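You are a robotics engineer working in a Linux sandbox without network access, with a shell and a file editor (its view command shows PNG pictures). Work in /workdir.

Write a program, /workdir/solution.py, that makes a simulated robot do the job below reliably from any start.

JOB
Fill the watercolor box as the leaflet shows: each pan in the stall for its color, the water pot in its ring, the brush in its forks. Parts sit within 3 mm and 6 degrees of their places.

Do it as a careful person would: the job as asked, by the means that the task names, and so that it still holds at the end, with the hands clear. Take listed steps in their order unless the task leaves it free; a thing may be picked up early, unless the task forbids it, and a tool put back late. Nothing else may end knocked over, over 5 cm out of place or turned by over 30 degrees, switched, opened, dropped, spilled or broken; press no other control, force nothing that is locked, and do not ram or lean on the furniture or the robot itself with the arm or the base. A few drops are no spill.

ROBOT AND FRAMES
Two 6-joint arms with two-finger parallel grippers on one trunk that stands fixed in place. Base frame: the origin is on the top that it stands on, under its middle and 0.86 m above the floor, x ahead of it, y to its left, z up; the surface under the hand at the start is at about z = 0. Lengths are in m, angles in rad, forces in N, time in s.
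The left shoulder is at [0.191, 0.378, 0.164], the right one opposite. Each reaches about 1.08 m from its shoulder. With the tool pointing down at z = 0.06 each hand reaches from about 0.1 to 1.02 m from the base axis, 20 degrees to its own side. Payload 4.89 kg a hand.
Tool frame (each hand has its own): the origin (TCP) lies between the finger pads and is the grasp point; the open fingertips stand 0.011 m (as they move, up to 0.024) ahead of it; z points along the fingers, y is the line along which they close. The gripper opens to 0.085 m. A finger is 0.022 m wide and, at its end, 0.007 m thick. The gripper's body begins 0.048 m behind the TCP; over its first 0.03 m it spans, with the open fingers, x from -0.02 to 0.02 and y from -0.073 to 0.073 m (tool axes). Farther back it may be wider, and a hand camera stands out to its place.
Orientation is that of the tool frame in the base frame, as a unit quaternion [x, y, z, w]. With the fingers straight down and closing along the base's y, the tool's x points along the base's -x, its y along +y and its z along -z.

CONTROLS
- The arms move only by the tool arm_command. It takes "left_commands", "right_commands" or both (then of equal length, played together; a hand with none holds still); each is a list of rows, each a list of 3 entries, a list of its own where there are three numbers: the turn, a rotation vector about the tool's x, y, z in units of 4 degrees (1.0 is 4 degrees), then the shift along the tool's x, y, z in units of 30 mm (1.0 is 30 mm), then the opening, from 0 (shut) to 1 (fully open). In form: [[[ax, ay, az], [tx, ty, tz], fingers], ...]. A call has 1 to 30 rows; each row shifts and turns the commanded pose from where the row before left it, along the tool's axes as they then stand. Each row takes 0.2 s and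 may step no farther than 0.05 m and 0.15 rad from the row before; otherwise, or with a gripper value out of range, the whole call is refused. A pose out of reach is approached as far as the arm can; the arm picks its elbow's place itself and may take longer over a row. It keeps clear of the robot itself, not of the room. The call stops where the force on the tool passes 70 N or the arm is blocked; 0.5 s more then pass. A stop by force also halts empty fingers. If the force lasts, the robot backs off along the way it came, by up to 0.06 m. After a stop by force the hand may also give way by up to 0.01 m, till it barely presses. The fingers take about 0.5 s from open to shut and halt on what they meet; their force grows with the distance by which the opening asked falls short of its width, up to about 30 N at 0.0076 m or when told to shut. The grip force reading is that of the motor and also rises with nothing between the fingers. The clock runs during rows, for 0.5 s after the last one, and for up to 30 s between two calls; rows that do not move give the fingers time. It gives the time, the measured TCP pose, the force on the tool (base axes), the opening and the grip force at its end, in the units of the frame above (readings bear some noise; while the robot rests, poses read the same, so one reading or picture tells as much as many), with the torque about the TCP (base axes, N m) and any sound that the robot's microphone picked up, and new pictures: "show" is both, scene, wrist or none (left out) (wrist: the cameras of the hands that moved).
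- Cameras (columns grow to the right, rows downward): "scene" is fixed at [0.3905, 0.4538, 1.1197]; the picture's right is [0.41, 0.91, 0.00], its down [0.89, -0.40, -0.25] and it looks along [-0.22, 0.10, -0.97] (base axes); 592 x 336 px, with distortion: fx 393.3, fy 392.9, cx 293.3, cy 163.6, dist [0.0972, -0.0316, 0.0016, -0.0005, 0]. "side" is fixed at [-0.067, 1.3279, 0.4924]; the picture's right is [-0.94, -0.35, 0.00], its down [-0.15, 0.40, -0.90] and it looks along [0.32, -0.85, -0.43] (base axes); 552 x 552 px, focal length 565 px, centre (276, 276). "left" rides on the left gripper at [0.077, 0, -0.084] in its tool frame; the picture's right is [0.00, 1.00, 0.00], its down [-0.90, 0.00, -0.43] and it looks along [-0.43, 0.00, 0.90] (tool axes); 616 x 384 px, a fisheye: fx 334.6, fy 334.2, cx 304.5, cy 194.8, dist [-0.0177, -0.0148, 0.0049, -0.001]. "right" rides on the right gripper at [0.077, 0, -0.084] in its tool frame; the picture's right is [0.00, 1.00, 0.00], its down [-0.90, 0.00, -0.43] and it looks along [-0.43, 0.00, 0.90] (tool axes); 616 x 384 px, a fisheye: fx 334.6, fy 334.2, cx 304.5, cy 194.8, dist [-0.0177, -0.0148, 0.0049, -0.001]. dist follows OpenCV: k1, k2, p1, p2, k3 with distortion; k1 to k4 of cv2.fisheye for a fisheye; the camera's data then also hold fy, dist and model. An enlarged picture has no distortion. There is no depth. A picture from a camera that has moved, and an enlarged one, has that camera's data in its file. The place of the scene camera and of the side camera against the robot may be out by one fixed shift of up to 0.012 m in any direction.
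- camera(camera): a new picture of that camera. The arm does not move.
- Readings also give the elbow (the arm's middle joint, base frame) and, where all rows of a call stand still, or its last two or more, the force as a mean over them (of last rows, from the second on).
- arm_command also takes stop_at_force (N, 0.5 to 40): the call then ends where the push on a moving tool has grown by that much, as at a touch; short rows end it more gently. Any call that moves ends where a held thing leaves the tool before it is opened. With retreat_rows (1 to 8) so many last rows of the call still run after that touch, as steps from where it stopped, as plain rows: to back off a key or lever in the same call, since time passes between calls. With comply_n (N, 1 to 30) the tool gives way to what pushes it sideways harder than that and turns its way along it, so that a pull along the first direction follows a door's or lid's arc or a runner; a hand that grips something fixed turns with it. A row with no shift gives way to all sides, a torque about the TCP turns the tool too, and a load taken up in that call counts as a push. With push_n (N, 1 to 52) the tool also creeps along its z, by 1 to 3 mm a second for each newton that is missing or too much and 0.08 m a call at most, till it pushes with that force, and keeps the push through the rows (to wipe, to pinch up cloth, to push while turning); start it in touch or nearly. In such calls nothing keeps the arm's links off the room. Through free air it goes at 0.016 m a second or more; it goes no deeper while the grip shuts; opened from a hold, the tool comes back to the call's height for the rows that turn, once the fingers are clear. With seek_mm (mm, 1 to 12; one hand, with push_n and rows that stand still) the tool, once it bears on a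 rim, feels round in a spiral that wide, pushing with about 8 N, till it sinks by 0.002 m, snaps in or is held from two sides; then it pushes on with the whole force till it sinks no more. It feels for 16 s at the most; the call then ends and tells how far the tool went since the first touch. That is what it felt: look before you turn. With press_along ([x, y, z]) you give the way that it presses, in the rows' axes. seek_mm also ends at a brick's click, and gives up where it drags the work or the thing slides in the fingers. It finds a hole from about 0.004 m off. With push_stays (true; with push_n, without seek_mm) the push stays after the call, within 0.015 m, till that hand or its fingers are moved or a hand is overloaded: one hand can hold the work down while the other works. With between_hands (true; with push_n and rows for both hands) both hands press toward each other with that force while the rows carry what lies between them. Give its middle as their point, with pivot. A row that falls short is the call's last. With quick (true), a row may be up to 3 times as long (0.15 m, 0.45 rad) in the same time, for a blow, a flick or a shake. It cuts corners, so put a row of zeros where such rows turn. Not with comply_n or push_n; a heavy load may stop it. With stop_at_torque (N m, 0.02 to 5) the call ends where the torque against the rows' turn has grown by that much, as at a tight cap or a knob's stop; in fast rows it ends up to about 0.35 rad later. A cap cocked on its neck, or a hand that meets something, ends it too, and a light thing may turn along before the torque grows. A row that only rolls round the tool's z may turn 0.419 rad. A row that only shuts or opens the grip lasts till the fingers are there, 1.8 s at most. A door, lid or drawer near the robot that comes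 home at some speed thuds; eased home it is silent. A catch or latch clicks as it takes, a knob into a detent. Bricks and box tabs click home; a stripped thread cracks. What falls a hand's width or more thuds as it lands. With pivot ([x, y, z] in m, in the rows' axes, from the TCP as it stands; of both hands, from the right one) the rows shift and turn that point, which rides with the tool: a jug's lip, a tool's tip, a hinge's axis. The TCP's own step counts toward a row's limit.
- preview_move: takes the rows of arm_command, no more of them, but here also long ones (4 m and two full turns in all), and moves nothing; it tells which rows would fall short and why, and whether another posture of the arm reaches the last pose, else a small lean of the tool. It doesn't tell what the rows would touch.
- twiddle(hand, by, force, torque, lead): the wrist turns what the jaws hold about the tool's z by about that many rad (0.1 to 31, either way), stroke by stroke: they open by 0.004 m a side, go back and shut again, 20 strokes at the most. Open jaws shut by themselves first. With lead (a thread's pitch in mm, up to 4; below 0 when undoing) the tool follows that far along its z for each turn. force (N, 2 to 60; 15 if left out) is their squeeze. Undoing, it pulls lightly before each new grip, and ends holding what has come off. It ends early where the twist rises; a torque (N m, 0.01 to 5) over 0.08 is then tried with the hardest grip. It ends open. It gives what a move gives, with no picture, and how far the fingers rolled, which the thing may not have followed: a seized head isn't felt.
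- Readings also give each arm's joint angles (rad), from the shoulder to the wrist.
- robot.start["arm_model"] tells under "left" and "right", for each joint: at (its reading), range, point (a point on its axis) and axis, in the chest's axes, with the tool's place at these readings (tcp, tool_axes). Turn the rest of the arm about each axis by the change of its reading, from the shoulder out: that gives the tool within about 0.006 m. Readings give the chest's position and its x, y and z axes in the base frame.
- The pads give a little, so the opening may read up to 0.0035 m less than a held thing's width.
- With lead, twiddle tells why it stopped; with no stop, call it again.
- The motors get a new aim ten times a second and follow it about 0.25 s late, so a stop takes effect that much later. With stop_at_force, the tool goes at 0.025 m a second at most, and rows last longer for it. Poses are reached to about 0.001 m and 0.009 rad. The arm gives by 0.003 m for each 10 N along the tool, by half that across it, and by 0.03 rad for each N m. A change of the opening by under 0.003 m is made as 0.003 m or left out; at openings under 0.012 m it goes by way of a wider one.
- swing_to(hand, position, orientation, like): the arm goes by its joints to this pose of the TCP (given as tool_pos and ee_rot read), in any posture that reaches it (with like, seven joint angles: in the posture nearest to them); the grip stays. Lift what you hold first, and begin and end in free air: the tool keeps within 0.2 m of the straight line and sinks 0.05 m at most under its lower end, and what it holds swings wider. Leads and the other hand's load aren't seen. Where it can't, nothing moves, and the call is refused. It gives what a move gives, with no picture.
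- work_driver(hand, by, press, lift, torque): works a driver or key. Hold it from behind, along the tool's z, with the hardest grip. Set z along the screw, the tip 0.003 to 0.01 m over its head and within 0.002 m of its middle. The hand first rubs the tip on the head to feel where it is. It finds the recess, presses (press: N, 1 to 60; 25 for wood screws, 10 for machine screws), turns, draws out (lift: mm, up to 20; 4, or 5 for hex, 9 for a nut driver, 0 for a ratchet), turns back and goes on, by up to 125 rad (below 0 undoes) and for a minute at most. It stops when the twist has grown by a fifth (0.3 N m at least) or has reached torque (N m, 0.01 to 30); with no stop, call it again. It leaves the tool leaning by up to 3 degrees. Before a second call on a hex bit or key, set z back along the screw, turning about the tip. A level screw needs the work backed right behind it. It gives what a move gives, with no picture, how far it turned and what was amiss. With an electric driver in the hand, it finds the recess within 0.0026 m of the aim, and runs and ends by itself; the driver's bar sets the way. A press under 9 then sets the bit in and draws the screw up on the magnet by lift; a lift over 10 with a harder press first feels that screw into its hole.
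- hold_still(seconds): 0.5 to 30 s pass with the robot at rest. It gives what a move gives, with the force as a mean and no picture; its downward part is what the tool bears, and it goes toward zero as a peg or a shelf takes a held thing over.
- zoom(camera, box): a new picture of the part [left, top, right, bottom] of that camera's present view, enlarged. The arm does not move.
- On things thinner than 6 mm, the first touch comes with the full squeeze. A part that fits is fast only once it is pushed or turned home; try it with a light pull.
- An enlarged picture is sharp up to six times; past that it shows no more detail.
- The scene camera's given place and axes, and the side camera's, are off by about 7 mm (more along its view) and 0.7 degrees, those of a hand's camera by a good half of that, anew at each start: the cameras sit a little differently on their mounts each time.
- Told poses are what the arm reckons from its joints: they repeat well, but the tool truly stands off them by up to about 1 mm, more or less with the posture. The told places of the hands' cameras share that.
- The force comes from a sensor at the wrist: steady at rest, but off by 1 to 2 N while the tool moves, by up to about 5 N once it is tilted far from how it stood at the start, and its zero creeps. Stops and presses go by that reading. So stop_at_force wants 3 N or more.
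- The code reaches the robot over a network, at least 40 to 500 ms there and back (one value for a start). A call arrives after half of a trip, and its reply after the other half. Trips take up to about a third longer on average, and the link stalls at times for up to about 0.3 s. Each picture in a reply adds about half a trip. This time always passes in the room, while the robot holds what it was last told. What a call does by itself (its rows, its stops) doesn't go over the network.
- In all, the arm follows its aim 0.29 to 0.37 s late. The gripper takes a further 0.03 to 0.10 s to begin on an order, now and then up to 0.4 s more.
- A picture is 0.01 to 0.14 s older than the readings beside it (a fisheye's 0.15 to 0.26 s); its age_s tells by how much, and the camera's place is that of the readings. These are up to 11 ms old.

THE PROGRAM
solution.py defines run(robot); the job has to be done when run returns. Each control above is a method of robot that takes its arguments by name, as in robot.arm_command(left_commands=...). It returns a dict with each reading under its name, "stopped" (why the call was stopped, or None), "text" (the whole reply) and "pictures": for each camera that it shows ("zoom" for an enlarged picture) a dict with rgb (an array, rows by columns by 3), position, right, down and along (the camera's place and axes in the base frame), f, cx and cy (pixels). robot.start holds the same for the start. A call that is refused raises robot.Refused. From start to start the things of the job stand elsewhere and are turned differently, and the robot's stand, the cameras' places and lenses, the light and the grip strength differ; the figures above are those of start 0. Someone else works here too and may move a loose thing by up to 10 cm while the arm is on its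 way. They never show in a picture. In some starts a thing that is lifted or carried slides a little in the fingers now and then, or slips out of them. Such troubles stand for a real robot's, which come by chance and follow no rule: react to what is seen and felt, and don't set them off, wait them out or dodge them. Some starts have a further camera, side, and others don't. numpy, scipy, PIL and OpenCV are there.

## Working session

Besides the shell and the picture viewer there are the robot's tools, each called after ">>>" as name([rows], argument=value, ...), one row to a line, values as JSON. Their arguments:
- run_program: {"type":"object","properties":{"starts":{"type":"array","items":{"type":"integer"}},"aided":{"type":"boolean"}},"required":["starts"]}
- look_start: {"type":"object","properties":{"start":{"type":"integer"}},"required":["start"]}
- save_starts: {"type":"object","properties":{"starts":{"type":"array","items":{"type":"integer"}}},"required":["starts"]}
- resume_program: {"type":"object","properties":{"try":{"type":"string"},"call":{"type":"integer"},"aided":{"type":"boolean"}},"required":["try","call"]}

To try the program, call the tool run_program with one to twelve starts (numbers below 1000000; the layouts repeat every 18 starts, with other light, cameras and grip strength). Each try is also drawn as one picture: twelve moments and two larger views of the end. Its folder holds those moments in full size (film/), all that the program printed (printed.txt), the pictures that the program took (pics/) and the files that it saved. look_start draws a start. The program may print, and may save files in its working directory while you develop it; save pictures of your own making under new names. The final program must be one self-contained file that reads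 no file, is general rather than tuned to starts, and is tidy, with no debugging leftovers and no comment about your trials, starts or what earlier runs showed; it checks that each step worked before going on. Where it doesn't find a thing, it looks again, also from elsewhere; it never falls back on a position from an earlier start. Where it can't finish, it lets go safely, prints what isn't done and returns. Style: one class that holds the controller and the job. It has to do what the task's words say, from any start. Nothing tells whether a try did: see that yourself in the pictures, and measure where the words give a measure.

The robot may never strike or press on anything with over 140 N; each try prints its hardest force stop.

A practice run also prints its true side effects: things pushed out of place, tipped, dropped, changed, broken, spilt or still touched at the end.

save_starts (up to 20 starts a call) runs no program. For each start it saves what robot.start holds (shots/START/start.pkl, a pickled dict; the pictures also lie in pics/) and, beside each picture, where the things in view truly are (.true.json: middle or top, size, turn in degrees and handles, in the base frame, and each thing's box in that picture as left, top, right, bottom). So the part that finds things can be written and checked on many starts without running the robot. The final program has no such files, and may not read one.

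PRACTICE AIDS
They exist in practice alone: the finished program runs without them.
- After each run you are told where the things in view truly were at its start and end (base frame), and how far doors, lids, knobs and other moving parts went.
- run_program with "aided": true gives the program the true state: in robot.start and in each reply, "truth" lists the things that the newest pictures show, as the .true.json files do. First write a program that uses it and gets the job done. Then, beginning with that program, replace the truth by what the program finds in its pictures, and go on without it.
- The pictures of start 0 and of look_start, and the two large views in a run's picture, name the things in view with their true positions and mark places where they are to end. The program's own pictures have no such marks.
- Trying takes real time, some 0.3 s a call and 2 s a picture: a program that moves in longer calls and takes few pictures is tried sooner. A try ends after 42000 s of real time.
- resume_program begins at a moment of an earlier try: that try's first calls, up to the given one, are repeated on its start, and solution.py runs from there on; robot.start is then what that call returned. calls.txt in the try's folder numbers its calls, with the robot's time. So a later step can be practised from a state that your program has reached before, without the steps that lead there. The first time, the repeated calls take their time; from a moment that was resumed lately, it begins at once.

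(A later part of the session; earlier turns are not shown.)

```bash
cd /workdir && cat job.py | sed -n 520,1010p
```

```text
    # ------------------------------------------------------------------ taking pictures

    def view(self, picture):
        """What the fits need of an enlarged picture."""
        rgb = cv2.GaussianBlur(picture["rgb"].astype(np.float32), (0, 0), 1.0)
        axes = np.c_[picture["right"], picture["down"], picture["along"]]
        told = pose(picture["position"], Rotation.from_matrix(axes).as_matrix())
        return SimpleNamespace(
            rgb=rgb, labels=None, grain=None, told=told, camera=self.camera(told),
            focal=picture["f"], centre=np.array([picture["cx"], picture["cy"]]),
            blocks=self.tool() @ self.hand(self.state["left_opening"])[:7])

    def camera(self, told):
        """Where the hand camera stands, given the pose that its picture tells."""
        return self.trued(told @ np.linalg.inv(CAMERA)) @ CAMERA @ self.camera_fix

    def look(self, points):
        """An enlarged picture of the hand camera that just holds these points."""
        lens = self.lens
        x, y, z = apply(np.linalg.inv(self.tool() @ CAMERA @ self.camera_fix), points).T
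        angle = np.minimum(np.arctan2(np.hypot(x, y), z), 0.8)
        radius = angle * np.polyval([*lens["dist"][::-1], 1], angle ** 2)
        pixels = unit(np.c_[x, y]) * radius[:, None] * lens["f"] + (lens["cx"], lens["cy"])
        size = np.array(lens["rgb"].shape[1::-1])
        window = np.r_[np.clip(pixels.min(0) - 4, 0, size - 40),
                       np.clip(pixels.max(0) + 4, 40, size)]
        reply = self.robot.zoom(camera="left", box=window.astype(int).tolist())
        return self.view(reply["pictures"]["zoom"])

    def viewpoints(self, target, distance, slant):
        """Tool poses from which the camera sees the target, from which side, and how poorly."""
        aim = pose(-CAMERA[:3, 3] - distance * (spin(y=-13) @ (0, 0, 1, 0))[:3])
        tools = pose(target) @ np.array([pointing_down(yaw, lean) for yaw in range(0, 360, 20)
                                         for lean in range(-35, 56, 15)]) @ aim
        eyes = (tools @ CAMERA)[:, :3, 3]
        sight = eyes[:, None] + np.linspace(0, 1, 12)[:, None] * (target - eyes)[:, None]
        unhidden = np.min([(off_segment(sight, start, end) - max(radius, 0.06)).min(1)
                           for start, end, radius in self.posture(tools).body], 0)
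        usable = (self.leeway(tools) > 3 * MM) & (self.room(tools) > 0.99) & (unhidden > 0.02)
        sides = unit(eyes - target)
        poor = (3 / slant ** 3 * np.abs(slant - sides[:, 2])
                + 10 * np.maximum(0, 0.4 * distance - unhidden))
        return tools[usable], sides[usable], poor[usable]

    def inspect(self, points, distance, count=2, slant=1.0, lengthwise=np.zeros(3)):
        """Views of the points from different sides; sides along a rod count as the same."""
        tools, sides, poor = map(np.concatenate, zip(*(
            self.viewpoints(points.mean(0), distance + more, slant) for more in (0, 0.06))))
        poor += 10 * np.linalg.norm((tools @ CAMERA)[:, :3, 3] - points.mean(0), axis=1)
        sides = unit(sides - np.outer(sides @ lengthwise, lengthwise))
        views = []
        while len(views) < count and np.isfinite(poor).any():
            index = np.argmin(poor + self.travel(tools))
            route, poor[index] = self.route(tools[index]), np.inf
            if route is not None:
                self.move(route)
                views.append(self.look(points))
                same_side, same_roll = sides @ sides[index], tools[:, :3, 1] @ tools[index, :3, 1]
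                poor += 10 * (same_side > 0.88) * (len(views) == 1)
                poor += 2 * (same_side > 0.95) + 2 * (same_roll > 0.6) * (count > 2)
        return views

    def surveys(self, spots):
        """Wide views of each of the spots in turn."""
        return (self.inspect(spot + rectangle((-160, 160), (-140, 140)), 0.38) for spot in spots)

    def close_ups(self, spots):
        """Slanting views of what lies just round each of the spots in turn."""
        return (self.inspect(spot + circle(85, 0), 0.24, slant=SLANT) for spot in spots)

    @staticmethod
    def surround(part, where, margin):
        """Points that a picture has to hold to show a part at this pose with a margin."""
        corners = apply(where @ part.kind.body, CUBE)
        return (corners[:, None] + margin * CUBE * (1, 1, 0.2)).reshape(-1, 3)

    # ------------------------------------------------------------------ pixels and points

    @staticmethod
    def eye(view, frame=np.eye(4)):
        """Where a view was taken from, in this frame."""
        return (np.linalg.inv(frame) @ view.camera)[:3, 3]

    def scale(self, view, where):
        """Pixels per metre at this pose."""
        return view.focal / np.linalg.norm(self.eye(view) - where[:3, 3])

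    @staticmethod
    def project(view, points):
        local = apply(np.linalg.inv(view.camera), points)
        return local[..., :2] / np.maximum(local[..., 2:], 0.01) * view.focal + view.centre

    @staticmethod
    def on_level(view, pixels, height):
        """The points at this height that the pixels show."""
        axes, eye = view.camera[:3, :3], view.camera[:3, 3]
        rays = np.c_[(pixels - view.centre) / view.focal, np.ones(len(pixels))] @ axes.T
        return eye + rays * (height - eye[2]) / np.minimum(rays[:, 2:], -0.05)

    def level_grid(self, view, height, cell, count):
        """A square grid of points at this height, round the middle of a view."""
        middle = self.on_level(view, np.divide([view.rgb.shape[1::-1]], 2), height)[0]
        steps = np.mgrid[:count, :count] - count // 2
        return middle + cell * np.dstack([*steps, np.zeros((count, count))])

    @staticmethod
    def sample(image, pixels):
        values = cv2.remap(image, pixels.astype(np.float32), None, cv2.INTER_LINEAR,
                           borderMode=cv2.BORDER_REPLICATE)
        return values.reshape(*pixels.shape[:2], -1)

    @staticmethod
    def inside(view, pixels, margin=6):
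        return ((pixels > margin) & (pixels < np.subtract(view.rgb.shape[1::-1], margin))).all(-1)

    # ------------------------------------------------------------------ colors

    @staticmethod
    def chroma(rgb):
        levels = np.log(rgb + 8)
        return levels[..., ::2] - levels[..., 1:2]

    def classify(self, rgb, ignored=()):
        """For each pixel, the number of the known color nearest to it."""
        names = list(TINTS)
        chroma, level = self.chroma(rgb), rgb.mean(-1) / self.white
        headroom = np.log(263 / (rgb[..., 1:2] + 8))
        misses = [((chroma - np.minimum(np.float32(self.cast + tint), headroom)) ** 2).sum(-1)
                  + 9 * (name in ignored) for name, tint in TINTS.items()]
        labels = np.argmin(misses, 0).astype(np.uint8)
        labels[(labels == names.index("grey")) & (level < 0.42)] = names.index("black")
        labels[(labels == names.index("brown")) & (level > 0.68)] = names.index("orange")
        return labels

    @staticmethod
    def among(labels, *tints):
        return np.array([name in tints for name in TINTS])[labels]

    def lit(self, tint, level):
        """A known color as it shows in this light."""
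        color = np.exp(np.insert(TINTS[tint] + self.cast, 1, 0))
        return color * (level + 8) / color.max() - 8

    def shown(self, part, view, where):
        """The points of a part's color that its own shell leaves in sight."""
        points = apply(where, part.kind.skin)
        if part.kind is PAN:
            return points[~hidden(self.eye(view), points, (where @ PAN.cup)[None])]
        return points

    def colors_at(self, view, points):
        pixels = self.project(view, points)
        columns, rows = pixels[self.inside(view, pixels)].astype(int).T
        return view.rgb[rows, columns]

    def colors_on(self, part, view, where):
        """What a view shows where a part has its color, and the known color nearest to each."""
        colors = self.colors_at(view, self.shown(part, view, where))
        return colors, self.classify(colors, ("wood", "oak"))

    # ------------------------------------------------------------------ cues
    # A cue maps colors to values that fall across an edge, from within its outline to without.
    # With None for a cue, any change of color makes an edge.

    @staticmethod
    def brightness(rgb):
        return rgb.mean(-1, keepdims=True)

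    @staticmethod
    def contrast(rgb):
        return np.concatenate([rgb, -rgb], -1)

    @staticmethod
    def darkness(rgb):
        return -12 * np.log(rgb.mean(-1, keepdims=True) + 8)

    @staticmethod
    def likeness(*colors):
        """A cue that is 0 on these colors, shaded or not, and falls with any other."""
        def cue(rgb):
            shades = [np.clip(rgb @ color / (color @ color), 0, 1.4)[..., None] * color
                      for color in colors]
            return -np.linalg.norm(rgb - shades, axis=-1, keepdims=True).min(0)
        return cue

    def region(self, *tints):
        """A cue that is high on these known colors alone."""
        return lambda rgb: 50.0 * self.among(self.classify(rgb), *tints)[..., None]

    def shell_cue(self, rgb):
        """Two cues that fall from a white shell to any color, or to another shade of white."""
        return self.likeness(self.lit("grey", 255))(rgb) + self.brightness(rgb) * (0.5, -0.5)

    def paint_cue(self, part, view, where):
        """The likeness to the color that a part has in this view."""
        colors, labels = self.colors_on(part, view, where)
        painted = self.among(labels, part.tint)
        if painted.sum() < 6:
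            return lambda rgb: 0 * rgb[..., :1]
        if part.tint == "black":
            return self.darkness
        color = np.median(colors[painted], 0)
        shaded = self.lit(part.tint, color.max())
        return self.likeness(color, (color + shaded) / 2, shaded)

    # ------------------------------------------------------------------ outlines
    # An outline is a list of (points, their normals in the picture, cue). A rough one serves
    # while the thing's pose is known only to a few millimetres.

    def trace(self, view, where, loop, cue, blocks, ends=None):
        """Points along a loop that the view shows past the blocks, with normals out of it."""
        ways = (np.roll(loop, -1, 0) if ends is None else ends) - loop
        first, last = (self.project(view, apply(where, points)) for points in (loop, loop + ways))
        lengths = np.linalg.norm(last - first, axis=1) + 1e-9
        along = np.arange(0.5, 60) / 60 * lengths.sum()
        index = np.searchsorted(lengths.cumsum(), along)
        share = 1 - (lengths.cumsum()[index] - along) / lengths[index]
        points = loop[index] + share[:, None] * ways[index]
        placed = apply(where, points)
        seen = (self.inside(view, self.project(view, placed))
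                & ~hidden(self.eye(view), placed, np.array([*view.blocks, *blocks])))
        normals = unit((last - first)[index][:, ::-1] * (-1, 1))
        return points[seen], normals[seen], cue

    def silhouette(self, view, where, blocks, points, cue, *own):
        """The trace round a convex solid; own blocks of the same thing may hide some of it."""
        pixels = self.project(view, apply(where, points)).astype(np.float32)
        loop = points[cv2.convexHull(pixels, clockwise=True, returnPoints=False)[:, 0]]
        return self.trace(view, where, loop, cue, blocks + [where @ piece for piece in own])

    def box_outline(self, view, where, _rough):
        ends = np.roll(RIM, -1, 0)
        tops = RIM_HEIGHT * UP * (np.cross(ends - RIM, self.eye(view, where) - RIM)[:, 2:] < 0)
        blocks = [part.pose @ part.kind.body for part in self.parts if part.pose is not None]
        loops = [(RIM + tops, ends + tops), (LID, None)] + [(well[::-1], None) for well in WELLS]
        return [self.trace(view, where, loop, self.brightness, blocks, ends)
                for loop, ends in loops]

    def part_outline(self, part, view, where, rough):
        blocks = self.obstacles(part)[0][len(GROUNDS):]
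        if part.kind is PAN:
            return self.pan_outline(part, view, where, blocks, rough)
        if part.kind is BRUSH:
            return self.brush_outline(part, view, where, blocks, rough)
        return self.pot_outline(view, where, blocks, rough)

    def pan_outline(self, part, view, where, blocks, rough):
        solid = functools.partial(self.silhouette, view, where, blocks)
        from_below = self.eye(view, where)[2] < -50 * MM
        underside = [self.trace(view, where, UNDERSIDE, None, blocks)] if from_below else []
        if where[2, 2] < OVERTURNED:
            return underside + [solid(PAN.shell, self.shell_cue, PAN.paint_core)]
        if rough:
            cue = self.darkness if part.tint == "black" else self.region(part.tint)
            return [solid(PAN.paint, cue, PAN.shell_core),
                    solid(np.r_[PAN.paint, PAN.shell], self.region(part.tint, "grey", "black"))]
        return underside + [solid(PAN.paint, self.paint_cue(part, view, where), PAN.shell_core),
                            solid(PAN.shell, self.shell_cue, PAN.paint_core)]

    def brush_outline(self, part, view, where, blocks, rough):
        solid = functools.partial(self.silhouette, view, where, blocks)
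        facing = unit(BRUSH.joint * (1, 0, 1)) @ unit(self.eye(view, where) * (1, 0, 1)) > 0.5
        joint = self.trace(view, where, BRUSH.joint[facing], self.contrast, blocks,
                           np.roll(BRUSH.joint, 1, 0)[facing])
        if rough:
            return [solid(BRUSH.handle, self.region(part.tint, "pink"), BRUSH.core), joint]
        return [solid(BRUSH.handle, self.paint_cue(part, view, where), BRUSH.core),
                solid(BRUSH.ferrule, self.contrast, BRUSH.core), joint]

    def pot_outline(self, view, where, blocks, rough):
        solid = functools.partial(self.silhouette, view, where, blocks)
        eye = self.eye(view, where)
        if eye[2] < 50 * MM:
            return [solid(POT.wall, None)] + ([solid(POT.foot, None)] if eye[2] < -50 * MM else [])
        points, normals, cue = self.trace(view, where, POT.floor, self.brightness, blocks)
        mouth = points + (eye - points) * (17 * MM - points[:, 2:]) / (eye[2] - points[:, 2:])
        seen = np.linalg.norm(mouth[:, :2], axis=1) < 15.3 * MM
        wall, outward, _ = solid(POT.wall, None)
        low = wall[:, 2] < 10 * MM
        outline = [(points[seen], normals[seen], cue), (wall[low], outward[low], None)]
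        # The rim's three circles lie too close together to be told apart in a rough fit.
        if rough:
            return outline + [solid(circle(17.8, 16.5), self.region("grey", "black")),
                              solid(circle(16.8, 16.5), None)]
        return outline + [solid(rim, None) for rim in POT.rims]

    # ------------------------------------------------------------------ fitting

    def crossings(self, view, pixels, normals, cue, span):
        """How far along each normal the best edge within the span lies, and whether it's sound."""
        steps = np.arange(-int(span) - 2, int(span) + 3)
        lines = pixels[:, None] + steps[:, None] * normals[:, None]
        sideways = normals[:, None, ::-1] * (1, -1)
        bands = np.array([self.sample(view.rgb, lines + k * sideways) for k in (-2, 0, 2)])
        rgb = bands.mean(0)
        values = gaussian_filter1d(cue(rgb) if cue else rgb, span / 6, axis=1, mode="nearest")
        slope = (values[:, :-2] - values[:, 2:]) / 2
        slope = slope.max(2) if cue else np.sqrt((slope ** 2).mean(2))
        peaks = (slope[:, 1:-1] >= slope[:, :-2]) & (slope[:, 1:-1] >= slope[:, 2:])
        liking = peaks * np.maximum(slope[:, 1:-1], 0) * np.exp(-(steps[2:-2] / span) ** 2)
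        pick, each = liking.argmax(1), np.arange(len(pixels))
        before, peak, after = (slope[each, pick + k] for k in range(3))
        fraction = (after - before) / np.maximum(4 * peak - 2 * before - 2 * after, 1e-6)
        least = max(1.2 / np.hypot(1.5, span / 6), 0.05 * np.quantile(peak, 0.8))
        sound = peaks[each, pick] & (peak > least)
        if cue is None:
            along = np.linalg.norm((bands[2] - bands[0])[each, pick + 2], axis=1)
            sound &= along < 0.6 * np.linalg.norm(rgb[each, pick + 4] - rgb[each, pick], axis=1)
        return steps[2 + pick] + fraction, sound

    def edges(self, view, where, outline, reach):
        """The picture's edges within reach of an outline, and how many lie right on it."""
        scale = self.scale(view, where)
        found, tried = [np.zeros((0, 8))], 0
        for points, normals, cue in outline:
            if len(points):
                pixels = self.project(view, apply(where, points))
                offsets, sound = self.crossings(view, pixels, normals, cue, max(reach * scale, 2))
                pixels += offsets[:, None] * normals
                found.append(np.c_[points, pixels, normals, offsets][sound])
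                tried += len(points)
        points, pixels, normals, offsets = np.split(np.concatenate(found), (3, 5, 7), 1)
        return SimpleNamespace(view=view, points=points, pixels=pixels, normals=normals,
                               scale=scale, tried=tried,
                               hits=(np.abs(offsets) < max(1, 0.4 * MM * scale)).sum())

    def fit(self, guess, outline, views, reaches, spread, start=None):
        """The pose at which an outline best meets the views' edges, and its score.

        The edges are sought within each of the reaches (mm) in turn. spread is how far the guess
        may be out along and about its own axes.
        """
        def marks_near(where, reach):
            return [self.edges(view, where, outline(view, where, reach > 1.2), reach * MM)
                    for view in views]

        def misses(marks, step):
            where = guess @ nudge(step)
            return np.concatenate([
                ((self.project(m.view, apply(where, m.points)) - m.pixels) * m.normals).sum(1)
                / np.hypot(0.4, 0.08 * MM * m.scale) for m in marks])

        step, spread = np.zeros(6) if start is None else offset(guess, start), np.array(spread)
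        for reach in reaches:
            marks, tolerance = marks_near(guess @ nudge(step), reach), 1 + 2 * reach
            for _ in range(3):
                miss = misses(marks, step)
                slopes = np.stack([misses(marks, step + 1e-6 * axis) - miss
                                   for axis in np.eye(6)]) / 1e-6
                weighted = slopes / (tolerance ** 2 + miss ** 2) / 4
                step = step - np.linalg.solve(weighted @ slopes.T + np.diag(spread ** -2),
                                              weighted @ miss + step / spread ** 2)
        marks = marks_near(guess @ nudge(step), 0.6)
        tried = max(sum(m.tried for m in marks), 45 * len(views))
        return guess @ nudge(step), sum(m.hits for m in marks) / tried

    @staticmethod
    def grain(x, y, faint=0.001):
        """The direction of these slopes, whatever their sign, fading where they are faint."""
        return np.dstack([x * x - y * y, 2 * x * y]) / (x * x + y * y + faint)[..., None]

    def match_rim(self, guess, views, spread):
        """The pose near a guess at which the views' edges run best along the pot's rim.

        Its three circles are easily taken for one another, so many poses are rated at once.
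        """
        top, rng = guess @ pose(POT.skin[0]), np.random.default_rng(0)
        rim = np.concatenate(POT.rims)[::2] - POT.skin
        steps = np.zeros((1, 6))
        for view in views:
            if view.grain is None:
                view.grain = self.grain(*np.gradient(np.log(view.rgb.mean(2) + 8))[::-1])
        for sigma in np.outer(1.3 * 0.5 ** np.arange(5), spread):
            steps = rng.choice(steps, 1500) + rng.normal(0, sigma, (1500, 6))
            rims, support = apply(top, rim @ turn(-steps[:, 3:]) + steps[:, None, :3]), 0
            for view in views:
                pixels = self.project(view, rims)
                x, y = np.moveaxis(unit(pixels - pixels.mean(1, keepdims=True)), 2, 0)
                wanted = np.dstack([x * x - y * y, 2 * x * y])
                grain = cv2.GaussianBlur(view.grain, (0, 0), sigma[0] * self.scale(view, top) / 4)
                support += (self.sample(grain, pixels) * wanted).sum((1, 2))
            steps = steps[np.argsort(-support)[:30]]
        return top @ nudge(steps[0]) @ pose(-POT.skin[0])

    def fit_part(self, part, guess, views, reaches=REACHES,
                 spread=(0.003, 0.003, 0.003, 0.2, 0.2, 0.2), thorough=True):
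        """The pose near a guess at which a part best explains the views, and its score."""
        if not views:
            return guess, 0
        outline = functools.partial(self.part_outline, part)
        where, score = self.fit(guess, outline, views, reaches, spread)
        if thorough and part.kind is POT and 0.25 < score < 0.85 and where[2, 2] > 0.3:
            start = self.match_rim(guess, views, spread)
            where, score = best([(where, score),
                                 self.fit(guess, outline, views, (1.1, 0.7, 0.5), spread, start)])
        return where, score * self.credit(part, where, views)

    def rivals(self, part, where):
        """The other parts that are thought to fill the space that a part would at this pose."""
        body = (where @ part.kind.body)[None, None]
        return [other for other in self.parts if other is not part and other.pose is not None
                and clearance(body, [other.pose @ other.kind.body], MM)[0] < -5]

    def credit(self, part, where, views):
        """How far a fit is to be believed, its edges apart: by where it lies and by its color."""
        body = (where @ part.kind.body)[None, None]
        sunk = clearance(body, self.box @ GROUNDS, MM)[0] < -5 or any(
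            other.kind is not POT and other.score > 0.6 for other in self.rivals(part, where))
        afloat = not self.held and clearance(body, self.obstacles(part)[0], 8 * MM)[0] == 1
        return 0.6 ** sum([sunk, afloat]) * min(1, *self.color_shares(part, where, views))

    def color_shares(self, part, where, views):
        """How well a part's paint and its bare body show as they should, 1 being well enough."""
        def plain(core, *tints):
            points = apply(where @ core, 0.6 * CUBE)
            colors = np.concatenate([self.colors_at(view, points) for view in views])
            return self.among(self.classify(colors), *tints).sum() / (0.65 * len(colors) + 1)

        if part.kind is BRUSH:
            return [1]
        if part.kind is POT:
            # With its mouth out of sight the pot shows fewer edges, and these are met more easily.
            open_end = max(self.eye(view, where)[2] for view in views) > 50 * MM
            return [plain(POT.body, "grey", "black", "wood", "oak", "brown"),
                    1 if open_end else 0.8]
        if where[2, 2] < OVERTURNED:
            return [plain(PAN.cup, "grey")]
        labels = np.concatenate([self.colors_on(part, view, where)[1] for view in views])
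        paints = ~self.among(labels, *{"grey", "black"} - {part.tint})
        return [self.among(labels, part.tint).sum() / (0.45 * paints.sum() + 5),
                plain(PAN.cup, "grey", "black", part.tint) if where[2, 2] < 0.6 else 1]

    # ------------------------------------------------------------------ finding the box

    @staticmethod
    def box_pattern(yaw, middle, cell):
        """The shades of the board, the black rim, the tray and the lid, seen from above."""
        pattern = np.full((181, 181), np.float32(-1))
        for shape, shade in ((rectangle((-75, 175), (-125, 125)), 0.45),
                             (rectangle((-63, 67), (-109, 109)), 0.0), (RIM, 0.9), (LID, 1.0)):
            cells = apply(spin(z=yaw), shape - middle)[:, 1::-1] / cell + 90
            cv2.fillConvexPoly(pattern, np.int32(16 * cells), shade, shift=4)
        return np.where(pattern < 0, 0, pattern - pattern[pattern >= 0].mean())

    def spot_box(self, view):
        """The pose of the box in a view, and its score."""
        cell, middle = 2 * MM, np.array([50 * MM, 0, 0])
        ground = self.level_grid(view, FLOOR_HEIGHT, cell, 300)
        pixels = self.project(view, ground)
        plan, seen = np.log(8 + self.sample(view.rgb, pixels)[..., 2]), self.inside(view, pixels)
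        plan = np.where(seen, plan, np.median(plan[seen]))
        matches = []
        for yaw in range(0, 360, 3):
            pattern = self.box_pattern(yaw, middle, cell)
            _, match, _, (column, row) = cv2.minMaxLoc(
                cv2.matchTemplate(plan, pattern, cv2.TM_CCORR))
            where = pose(ground[row + 90, column + 90]) @ spin(z=yaw) @ pose(-middle)
            matches.append((where, match))
        first = np.argmax([match for _, match in matches])
        quarters = [best([matches[(first + quarter + k) % 120] for k in range(-2, 3)])[0]
                    for quarter in range(0, 120, 30)]
        return best(self.fit(guess, self.box_outline, [view], (6, 4, 2, 1, 0.5),
                             (0.01, 0.01, 0.01, 0.01, 0.01, 0.05)) for guess in quarters)

    def box_sightings(self, points, distance, count):
        """Of some new views of these points, those that show the box, each with its pose."""
        fits = [(view, *self.spot_box(view)) for view in self.inspect(points, distance, count)]
        return [(view, where) for view, where, score in fits if score > 0.7]

    def calibrate(self, sightings):
        """Sets the box's pose and the camera's and joints' errors so that the sightings agree."""
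        corners = np.r_[RIM, LID[[0, 3]]]
        seen = [self.project(view, apply(where, corners)) for view, where in sightings]
        spread = np.repeat([0.02, 0.001, 0.05, 0.004, 0.008, 0.0015], [3, 2, 1, 3, 3, 4])

        def assume(step):
            self.camera_fix, self.joint_errors = nudge(step[6:12]), step[12:]
            for view, _ in sightings:
                view.camera = self.camera(view.told)
            return self.box @ nudge(step[:6])

        def misses(step):
            placed = apply(assume(step), corners)
            angles = [(self.project(view, placed) - pixels) / view.focal
                      for (view, _), pixels in zip(sightings, seen)]
            return np.r_[np.ravel(angles) / 0.002, step / spread]

        solution = least_squares(misses, np.zeros(16), loss="soft_l1", x_scale=MM).x
        self.shift_box(assume(solution))
```

```bash
cd /workdir && cat job.py | sed -n 1010,1500p
```

```text
    def gauge_light(self, views):
        """Takes the light's strength and color cast from the white lid."""
        lid = apply(self.box, grid((70, 80, 150), range(-100, 101, 10), [0]))
        whites = np.concatenate([self.colors_at(view, lid) for view in views])
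        unclipped = whites.max(1) < max(240, np.quantile(whites.max(1), 0.1) + 1)
        self.white = np.median(whites.mean(1))
        self.cast = np.median(self.chroma(whites[unclipped]), 0)

    def find_box(self):
        """Looks for the box round the arm, then from all sides to calibrate."""
        for bearing in (25, -10, 60, -45, 95, -80):
            sector = pose((*self.base[:2], FLOOR_HEIGHT)) @ spin(z=bearing)
            sightings = self.box_sightings(apply(sector, rectangle((90, 390), (-160, 160))), 0.4, 1)
            if sightings:
                break
        else:
            raise RuntimeError("the box isn't in sight")
        self.shift_box(levelled(sightings[0][1], FLOOR_HEIGHT))
        sightings += self.box_sightings(apply(self.box, rectangle((-70, 165), (-115, 115))), 0.3, 7)
        self.calibrate(sightings)
        self.gauge_light([view for view, _ in sightings])

    def track_box(self):
        """Follows small shifts of the box; tells whether it is still there."""
        box, score = self.fit(self.box, self.box_outline, [self.look(apply(self.box, RIM))],
                              (2, 1, 0.5), (0.0007, 0.0007, 0.0003, 0.002, 0.002, 0.004))
        if score > 0.5:
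            self.shift_box(levelled(box, self.box[2, 3]))
        return score > 0.12

    def shift_box(self, box):
        """Takes this for the box's pose; the parts that sit in it go along."""
        for part in self.parts:
            if part.done:
                part.pose = box @ np.linalg.inv(self.box) @ part.pose
        self.box = box

    # ------------------------------------------------------------------ finding the parts

    def patches(self, part, view):
        """Outlines in a view of patches that have a part's color."""
        if view.labels is None:
            view.labels = self.classify(view.rgb)
        masks, least = [self.among(view.labels, part.tint)], 1.2 * MM
        if part.kind is POT:
            masks, least = [self.among(view.labels, "grey", "black")], 12 * MM
        elif part.tint == "black":
            masks.append(masks[0] & (view.rgb.mean(2) < 0.3 * self.white))
        size = int(least * view.focal / self.eye(view)[2]) | 1
        disc = cv2.getStructuringElement(cv2.MORPH_ELLIPSE, (size, size))
        for mask in masks:
            opened = cv2.morphologyEx(mask.astype(np.uint8), cv2.MORPH_OPEN, disc)
            for outline in cv2.findContours(opened, cv2.RETR_LIST, cv2.CHAIN_APPROX_SIMPLE)[0]:
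                yield cv2.convexHull(outline)[:, 0]

    def spots(self, part, view):
        """The middles and bearings of the largest patches near the board that might be a part."""
        height, (least, most), found = self.box[2, 3] + 0.01, part.kind.area, []
        for hull in self.patches(part, view):
            flat = np.float32(self.on_level(view, hull, height)[:, :2] / MM)
            moments = cv2.moments(flat)
            if not (least < moments["m00"] < most and self.inside(view, hull, 2).all()):
                continue
            middle = np.divide((moments["m10"], moments["m01"]), moments["m00"])
            _, (length, breadth), bearing = cv2.minAreaRect(flat)
            bearing += 90 * (length < breadth)
            # Where the brush lies on a red pan, only the patch's longest span is its own.
            if part.kind is BRUSH and min(length, breadth) > 16:
                start, end = max(itertools.combinations(flat, 2),
                                 key=lambda ends: np.linalg.norm(ends[0] - ends[1]))
                middle, bearing = (start + end) / 2, np.degrees(np.arctan2(*(end - start)[::-1]))
            spot = pose((*MM * middle, height)) @ spin(z=bearing)
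            dot = spot @ block((-1, 1), (-1, 1), (-1, 1))
            near_board = clearance(dot[None, None], [self.box @ BOARD], 0.15)[0] < 1
            if near_board and not hidden(self.eye(view), spot[None, :3, 3], view.blocks)[0]:
                found.append((moments["m00"], spot))
        return [spot for _, spot in sorted(found, key=lambda pair: -pair[0])[:8]]

    def color_guesses(self, part, view):
        """The poses in which a part would show as a patch of the view, each with its rank."""
        kind, things = part.kind, self.obstacles(part)[0][2:]
        for spot in self.spots(part, view):
            pixel = self.project(view, spot[None, :3, 3])
            on_things = hidden(self.eye(view), spot[None, :3, 3] - 0.01 * UP, things)[0]
            grounds = (-4, 6, 16) if on_things else (-4,)
            for ground, (rank, rest) in itertools.product(grounds, enumerate(kind.rests)):
                half = apply(rest @ kind.body, CUBE)[:, 2].max()
                where = raised(spot, MM * ground - 0.01 + half) @ rest
                marks = self.shown(part, view, where)
                if kind is POT and where[2, 2] < 0.4:
                    marks = where[None, :3, 3] + half * UP
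                if len(marks):
                    shift = self.on_level(view, pixel, marks[:, 2].mean())[0] - marks.mean(0)
                    yield rank, pose(shift) @ where

    def level_grain(self, views, cells):
        """On a level grid: the run of the views' edges, and how far each cell isn't plain."""
        maps = 0
        for view in views:
            pixels = self.project(view, cells)
            blur = 0.5 * CELL * view.focal / self.eye(view)[2]
            rgb = self.sample(cv2.GaussianBlur(view.rgb, (0, 0), blur), pixels)
            grain = self.grain(*np.gradient(np.log(rgb[..., 2] + 8)))
            colored = np.linalg.norm(self.chroma(rgb) - self.cast, axis=2) > 0.4
            marred = np.linalg.norm(grain, axis=2) + colored
            maps += np.dstack([grain, marred]) * self.inside(view, pixels)[..., None]
        return np.float32(maps)

    def shape_pattern(self, loop):
        """What level_grain shows of a plain, convex shape with this outline."""
        filled = np.zeros((45, 45), np.uint8)
        corners = np.int32(16 * (loop[:, 1::-1] / CELL + 22))
        cv2.fillConvexPoly(filled, corners, 255, cv2.LINE_AA, 4)
        edges = self.grain(*np.gradient(cv2.GaussianBlur(filled / 255, (0, 0), 0.7)), 0.05)
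        within = cv2.erode(filled, np.ones((7, 7))) / 255
        return np.float32(np.dstack([edges / np.linalg.norm(edges, axis=2).sum(),
                                     -0.5 * within / within.sum()]))

    def shape_guesses(self, part, views):
        """Poses at which a part that shows no color would best follow the views' edges."""
        cells = self.level_grid(views[0], 0, CELL, 320)
        for rest, loop in part.kind.shapes:
            half, top = apply(rest @ part.kind.body, CUBE)[:, 2].max(), apply(rest, loop)[0, 2]
            heights = self.box[2, 3] + half + MM * np.array([-12, -4, 1, 8, 16])
            maps = [self.level_grain(views, cells + (height + top) * UP) for height in heights]
            turns = [spin(z=yaw) @ rest for yaw in range(0, 180, 6 if len(loop) == 4 else 180)]
            patterns = [self.shape_pattern(apply(way, loop)) for way in turns]
            matches = np.array([[cv2.matchTemplate(level, pattern, cv2.TM_CCORR) for level in maps]
                                for pattern in patterns])
            for _ in range(3):
                way, level, row, column = np.unravel_index(matches.argmax(), matches.shape)
                yield pose(cells[row + 22, column + 22] + heights[level] * UP) @ turns[way]
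                matches[..., max(row - 12, 0):row + 12, max(column - 12, 0):column + 12] = -np.inf

    def detect(self, part, views, by_shape=True):
        """The two places at which a part best explains the views: poses and scores, best first."""
        def rate(guess, thorough):
            showing = [view for view in views
                       if self.inside(view, self.project(view, guess[None, :3, 3]))[0]]
            where, score = self.fit_part(part, guess, showing, thorough=thorough)
            return where, score * (1 if len(showing) > 1 else 0.7)

        guesses = [guess for view in views for guess in self.color_guesses(part, view)]
        fits, found = [], []
        for rank in range(len(part.kind.rests)):
            fits += [rate(where, False) for its_rank, where in guesses if its_rank == rank]
            if rank == 1 and by_shape and len(views) > 1 and best(fits)[1] < 0.8:
                fits += [rate(where, False) for where in self.shape_guesses(part, views)]
            if best(fits)[1] > (0.8 if rank > 3 else 0.92):
                break
        while fits and len(found) < 2:
            where, score = best(fits)
            found.append(best([(where, score), rate(where, True)]))
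            fits = [fit for fit in fits if apart(where, fit[0])[0] > 15 * MM]
        return sorted(found, key=lambda fit: -fit[1])

    def take_stock(self):
        """Finds roughly where the parts lie, looks closer at those in doubt, seeks the rest."""
        for count, views in enumerate(self.surveys(apply(self.box, SURVEYED)), 1):
            for part in self.parts:
                if part.score < (0.8 if count <= 2 else 0.45):
                    found = [fit for fit in self.detect(part, views, False) if fit[1] > 0.38]
                    part.pose, part.score = best([(part.pose, part.score), *found])
            if count >= 2 and all(part.pose is not None for part in self.parts):
                break
        for part in self.parts:
            if part.score < 0.72:
                self.locate(part)
        for part in self.parts:
            if part.pose is None:
                self.locate(part)

    def check_rivals(self, part, where):
        """Forgets loose parts that were thought to lie at this pose but don't show from here."""
        for other in self.rivals(part, where):
            if not other.done:
                view = self.look(self.surround(other, other.pose, 15 * MM))
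                if self.fit_part(other, other.pose, [view])[1] < 0.4:
                    other.pose, other.score = None, 0

    def measure(self, part, guess):
        """A part's pose as close views from two sides show it."""
        toppled = part.kind is not BRUSH and guess[2, 2] < 0.3
        views = self.inspect(self.surround(part, guess, 20 * MM), 0.2,
                             slant=SLANT if toppled else 1,
                             lengthwise=guess[:3, 1] * (part.kind is BRUSH))
        if views:
            self.check_rivals(part, guess)
        where, score = best(self.fit_part(part, guess, views, reaches)
                            for reaches in (REACHES, REACHES[3:]))
        if score < 0.8:
            where, score = best([(where, score), *self.detect(part, views)])
        if part.kind is POT and where[2, 2] < 0.3:
            where, score = best([(where, score), self.fit_part(part, where @ spin(x=180), views)])
        if part.kind is BRUSH:
            where = where @ spin(y=np.degrees(np.arctan2(where[2, 0], where[2, 2])))
        return SimpleNamespace(pose=where, score=score, views=views)

    def level(self, part, sighting):
        """Refits a part that seems to lie flat on the table, the board or the box's floor."""
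        corners = apply(np.linalg.inv(self.box) @ part.pose @ part.kind.body, CUBE)
        low = np.sort(corners[:, 2])[:4]
        ground = min((-12 * MM, -4 * MM, 0), key=lambda height: abs(height - low.mean()))
        if np.ptp(low) < 4 * MM and abs(ground - low.mean()) < 2 * MM:
            upward = unit(part.pose[2, :3] * (np.abs(part.pose[2, :3]) > 0.9))
            flat = part.pose @ pose(axes=turn(np.cross(upward, part.pose[2, :3])))
            spread = np.r_[0.002 - 0.0018 * np.abs(upward), 0.003 + 0.1 * np.abs(upward)]
            where, score = self.fit_part(part, raised(flat, ground - low.mean()), sighting.views,
                                         (1, 0.5), spread)
            if score > sighting.score - 0.12:
                part.pose = where

    def leads(self, part, last_seen):
        """Poses at which a part may lie: where it was, then what an ever wider search turns up."""
        yield from last_seen
        near = [where[:3, 3] for where in last_seen]
        for views in itertools.chain(self.close_ups(near),
                                     self.surveys([*near, *apply(self.box, SURVEYED)]),
                                     self.close_ups(apply(self.box, COMBED))):
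            yield from (where for where, score in self.detect(part, views) if score > 0.35)

    def locate(self, part):
        """Measures a part, searching for it if need be; notes if it is in place."""
        last_seen = [] if part.pose is None else [part.pose]
        part.pose, sightings, ruled_out = None, [], []
        for guess in self.leads(part, last_seen):
            if any(apart(guess, other)[0] < 8 * MM for other in ruled_out):
                continue
            sightings.append(self.measure(part, guess))
            distance, angle = apart(guess, sightings[-1].pose)
            if sightings[-1].score > 0.4 and (distance > 15 * MM or angle > 1):
                sightings.append(self.measure(part, sightings[-1].pose))
            elif sightings[-1].score < 0.5 and len(sightings) > 1:
                ruled_out.append(guess)
            if max(seen.score for seen in sightings) > max(0.6, 0.77 - 0.03 * len(sightings)):
                break
        sighting = max(sightings, key=lambda seen: seen.score, default=None)
        if sighting and sighting.score > 0.55:
            part.pose, part.score = sighting.pose, sighting.score
            part.done = self.seated(part, sighting.pose)
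            self.level(part, sighting)

    def seated(self, part, where):
        """Whether a part at this pose is in its place, with no corner riding on anything."""
        error = np.linalg.inv(self.box @ part.seat) @ where
        corners = apply(part.kind.body, CUBE)
        rise = (apply(error, corners) - corners)[:, 2].max()
        return (np.linalg.norm(error[:2, 3]) < 3 * MM and rise < 2.7 * MM
                and apart(part.kind.alike, error)[1].min() < np.radians(10))

    # ------------------------------------------------------------------ planning

    @staticmethod
    def hover(tools):
        """The poses from which the open fingers come straight down round a part."""
        jaws = tools[..., :3, 1]
        above = tools.copy()
        above[..., :3, 3] += HOVER * unit(UP - jaws * jaws[..., 2:])
        return above

    def risks(self, part, where, gap, wanted=True, slack=0):
        """For each wanted grasp of a part at this pose: how risky it is, and the tool's pose.

        The fingers stand open by the gap on either side, and may graze things by the slack, a
        share of their margins. What can't be done is infinitely risky.
        """
        grasps = part.kind.grasps
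        tools = (where @ part.kind.alike)[:, None] @ grasps.tools
        from_above = (tools[..., 2, 2] < -0.45) & (np.abs(tools[..., 2, 1]) < 0.6)
        risk = np.where(wanted & from_above, 0.0, np.inf)
        left = np.isfinite(risk)
        leeway = self.leeway(tools[left])
        risk[left] += np.where(leeway > 0, 2 * np.maximum(0, 1 - leeway / 0.02) ** 2, np.inf)
        for width in np.unique(grasps.widths):
            hand = self.hand(width + 2 * gap)
            for blocks in (hand[:2], hand[2:]):
                left = np.isfinite(risk) & (grasps.widths == width)
                share = clearance(tools[left][:, None] @ blocks, *self.obstacles(part))
                risk[left] += np.where(share > 0.1 - slack, 4 * (1 - share) ** 2, np.inf)
            left = np.isfinite(risk) & (grasps.widths == width)
            share = clearance(tools[left][:, None] @ hand, self.box @ SURROUNDINGS, 15 * MM)
            risk[left] += 3 * (1 - share)
        left = np.isfinite(risk)
        eyes = unit((tools[left] @ CAMERA)[:, :3, 3] - where[:3, 3])
        risk[left] += (np.where(self.leeway(self.hover(tools[left])) > 0, 0, np.inf)
                       + 1.5 * (1 - eyes[:, 2]) + 1.5 * (1 + tools[left][:, 2, 2])
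                       + 0.1 * self.travel(tools[left]))
        for tried in self.tried:
            risk += 2 * (np.abs((tools - tried) * (1, 1, 1, 30)).max((2, 3)) < 0.3)
        choice, each = risk.argmin(0), np.arange(len(grasps.tools))
        return risk[choice, each], tools[choice, each]

    def resting_places(self, part, rest):
        """Poses on a free spot of the board where a part can be set down to be taken anew."""
        height = -4 * MM - apply(rest @ part.kind.body, CUBE)[:, 2].min()
        spots = self.box @ np.array([pose((MM * x, MM * side * y, height)) for x in (50, 75, 100)
                                     for y in range(160, 250, 20) for side in (-1, 1)])
        cubes = spots[:, None] @ block((-9, 9), (-9, 9), (-9, 9))
        free = clearance(cubes, self.obstacles(part)[0][2:], 0.06)
        distances = np.linalg.norm(spots[:, :3, 3] - part.pose[:3, 3], axis=1)
        spot = spots[np.argmax(free - 0.5 * distances)]
        return [spot @ spin(z=yaw) @ rest for yaw in range(0, 360, 30)]

    def plans(self, part, picks, drop, rest):
        """Rated plans that take a part to its seat, or that first set it down in this way."""
        def options(putting, puts, final):
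            for gap, taking, takes in picks:
                total = grasps.poor + taking + putting + GAPS[gap]
                index = total.argmin()
                yield SimpleNamespace(take=takes[index], put=puts[index], gap=gap,
                                      width=grasps.widths[index], final=final), -total[index]

        grasps = part.kind.grasps
        seating, seats = self.risks(part, raised(self.box @ part.seat, drop), 1.7 * MM)
        plans = list(options(seating, seats, True))
        if best(plans)[1] >= -7 or not np.isfinite(seating).any():
            return plans
        takeable = np.isfinite([taking for _, taking, _ in picks]).any(0)
        for goal in self.resting_places(part, rest):
            retaking, _ = self.risks(part, goal, 6 * MM, np.isfinite(seating))
            onward = (grasps.poor + seating + retaking).min()
            # A toppled part is moved to a free spot even if it takes two more moves from there.
            if part.pose[2, 2] < 0.7:
                onward = min(onward, 20)
            if np.isfinite(onward):
                putting, puts = self.risks(part, goal, 1.7 * MM, takeable)
                plans += options(putting + 1 + 0.7 * onward, puts, False)
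        return plans

    def plan(self, part):
        """The best way to bring a part to its seat, or else to a place where it lies better."""
        for slack, drop in itertools.product((0, 0.6), (part.kind.drop, 8 * MM, 15 * MM)):
            picks = [(gap, *self.risks(part, part.pose, gap, slack=slack)) for gap in GAPS]
            for rest in part.kind.stages:
                plan, rating = best(self.plans(part, picks, drop, rest))
                if np.isfinite(rating):
                    return plan
        return None

    # ------------------------------------------------------------------ handling a part

    def pick(self, part, plan):
        """Takes a part as planned, after a last look at it, and lifts it."""
        self.tried.append(plan.take)
        self.width = plan.width + 2 * plan.gap
        self.go(self.hover(plan.take))
        view = self.look(self.surround(part, part.pose, 10 * MM))
        found, score = self.fit_part(part, part.pose, [view], REACHES[2:],
                                     (0.0007, 0.0007, 0.0003, 0.02, 0.02, 0.02))
        if score < 0.45 * part.score:
            self.tried.pop()
            raise RuntimeError("it isn't where it was")
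        grasp = np.linalg.inv(part.pose) @ plan.take
        part.pose, take = found, found @ grasp
        self.move([self.hover(take)])
        arrived = self.move([take], stride=0.004, stop_at_force=6)
        if not arrived and apart(take, self.tool())[0] > 2 * MM:
            raise RuntimeError("the fingers didn't get down round it")
        # The jaws will push the part to their middle.
        hold = np.linalg.inv(grasp)
        hold[:3, 3] = (np.linalg.inv(self.tool()) @ part.pose)[:3, 3]
        hold[1, 3] = self.off_centre
        self.held = SimpleNamespace(part=part, pose=hold, width=plan.width, grasp=grasp, take=take)
        self.grip(max(0, plan.width - 8 * MM))
        self.move([self.hover(take)], stride=0.01)

    def measure_hold(self, part):
        """Measures how the held part sits in the fingers, in which it may have slid or turned."""
        def refit(reaches, shift, twist, doubt):
            spread = np.r_[shift * (1 - jaws) + 0.0005 * jaws, 0.012 + twist * jaws]
            where, score = self.fit_part(part, part.pose, [view], reaches, spread)
            return where, score - doubt

        jaws = np.abs(self.held.pose[1, :3])
        view = self.look(self.surround(part, part.pose, 15 * MM))
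        found, score = best([refit(REACHES[2:], 0.0012, 0.01, 0), refit(REACHES, 0.003, 0.01, 0.03),
                             refit(REACHES, 0.004, 0.15, 0.15)])
        if score > 0.4:
            self.held.pose = np.linalg.inv(self.tool()) @ found
            self.off_centre += 0.4 * (self.held.pose[1, 3] - self.off_centre)
        part.pose = self.tool() @ self.held.pose

    def place(self, part, plan):
        """Sets the held part down as planned, or back where it lay if the box has gone."""
        goal = np.linalg.inv(self.box) @ plan.put @ np.linalg.inv(self.held.grasp)
        self.go(raised(plan.put, HOVER))
        self.measure_hold(part)
        if plan.final and not self.track_box():
            self.go(self.hover(self.held.take))
            self.set_down(self.held.take)
            self.find_box()
            raise RuntimeError("the box isn't where it was")
        self.set_down(self.box @ goal @ np.linalg.inv(self.held.pose), plan.final)
        part.pose = self.box @ (part.seat if plan.final else goal)

    def set_down(self, put, into_seat=False):
        """Lowers the load gently, to this pose of the tool or to a touch, and lets go.

        If it comes to bear on the edge of its seat, it is first felt into it.
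        """
        self.move([raised(put, HOVER * 0.8), raised(put, 10 * MM)], stride=0.004, stop_at_force=4)
        self.move([put], stride=0.002, stop_at_force=4)
        if into_seat and 2 * MM < (self.tool() - put)[2, 3] < 10 * MM:
            down = -self.tool()[2, :3]
            self.command([np.eye(4)] * 3, push_n=6, seek_mm=4, press_along=down.tolist())
        self.let_go()

    def let_go(self):
        """Opens the fingers a little and lifts them clear."""
        self.held = None
        self.grip(self.state["left_opening"] + 3.4 * MM)
        self.move([self.hover(self.tool())], stride=0.008)

    def retreat(self):
        """After a mishap: sets down whatever is between the fingers and lifts them clear."""
        self.held = None
        self.grip(self.width)
        if self.state["left_opening"] > self.width + 2.5 * MM:
            low = raised(self.tool(), 10 * MM - self.tool()[2, 3])
            self.move([low], stride=0.004, stop_at_force=4)
            self.let_go()
        elif self.room(self.tool()[None])[0] < 1:
            self.move([self.hover(self.tool())], stride=0.008)

    # ------------------------------------------------------------------ the job

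    def park_right_arm(self):
        """Takes the right hand up and over to its own side, out of the left arm's way."""
        idle = self.tool("right")
        aside = pose(self.base * (1, -1, 1) + (0.32, 0.12, 0.18), idle[:3, :3])
        self.move([raised(idle, 0.06), aside], "right")

    def fill(self, part):
        """Brings a part to its seat and sees that it sits there; begins anew after a mishap."""
        for _ in range(ATTEMPTS):
            try:
                self.locate(part)
                plan = None if part.done or part.pose is None else self.plan(part)
                if plan is None:
                    return
                self.pick(part, plan)
                self.place(part, plan)
            except (RuntimeError, self.robot.Refused) as mishap:
                print(f"{part.name}: {mishap}")
                self.retreat()

    def review(self):
        """Looks over the filled box; a part that doesn't show in its seat is no longer done."""
        views = self.inspect(apply(self.box, RIM), 0.22)
        for part in self.parts:
            if part.done:
                where, score = self.fit_part(part, part.pose, views, REACHES[2:],
                                             (0.002, 0.002, 0.002, 0.05, 0.05, 0.05))
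                part.done = score > 0.6 and self.seated(part, where)

    def work(self):
        """Seats the parts in the leaflet's order, then mends what a look over the box shows."""
        self.park_right_arm()
        self.find_box()
        self.take_stock()
        for last in (False, False, True):
            for part in self.parts:
                if not part.done:
                    self.fill(part)
            if not last:
                self.review()
            if all(part.done for part in self.parts):
                return

    def run(self):
        try:
            self.work()
        except (RuntimeError, self.robot.Refused) as trouble:
            print(f"Stopped: {trouble}")
            self.retreat()
        left = [part.name for part in self.parts if not part.done]
        print(f"Not in place: {', '.join(left)}." if left else "The box is filled.")


def run(robot):
    Job(robot).run()
```

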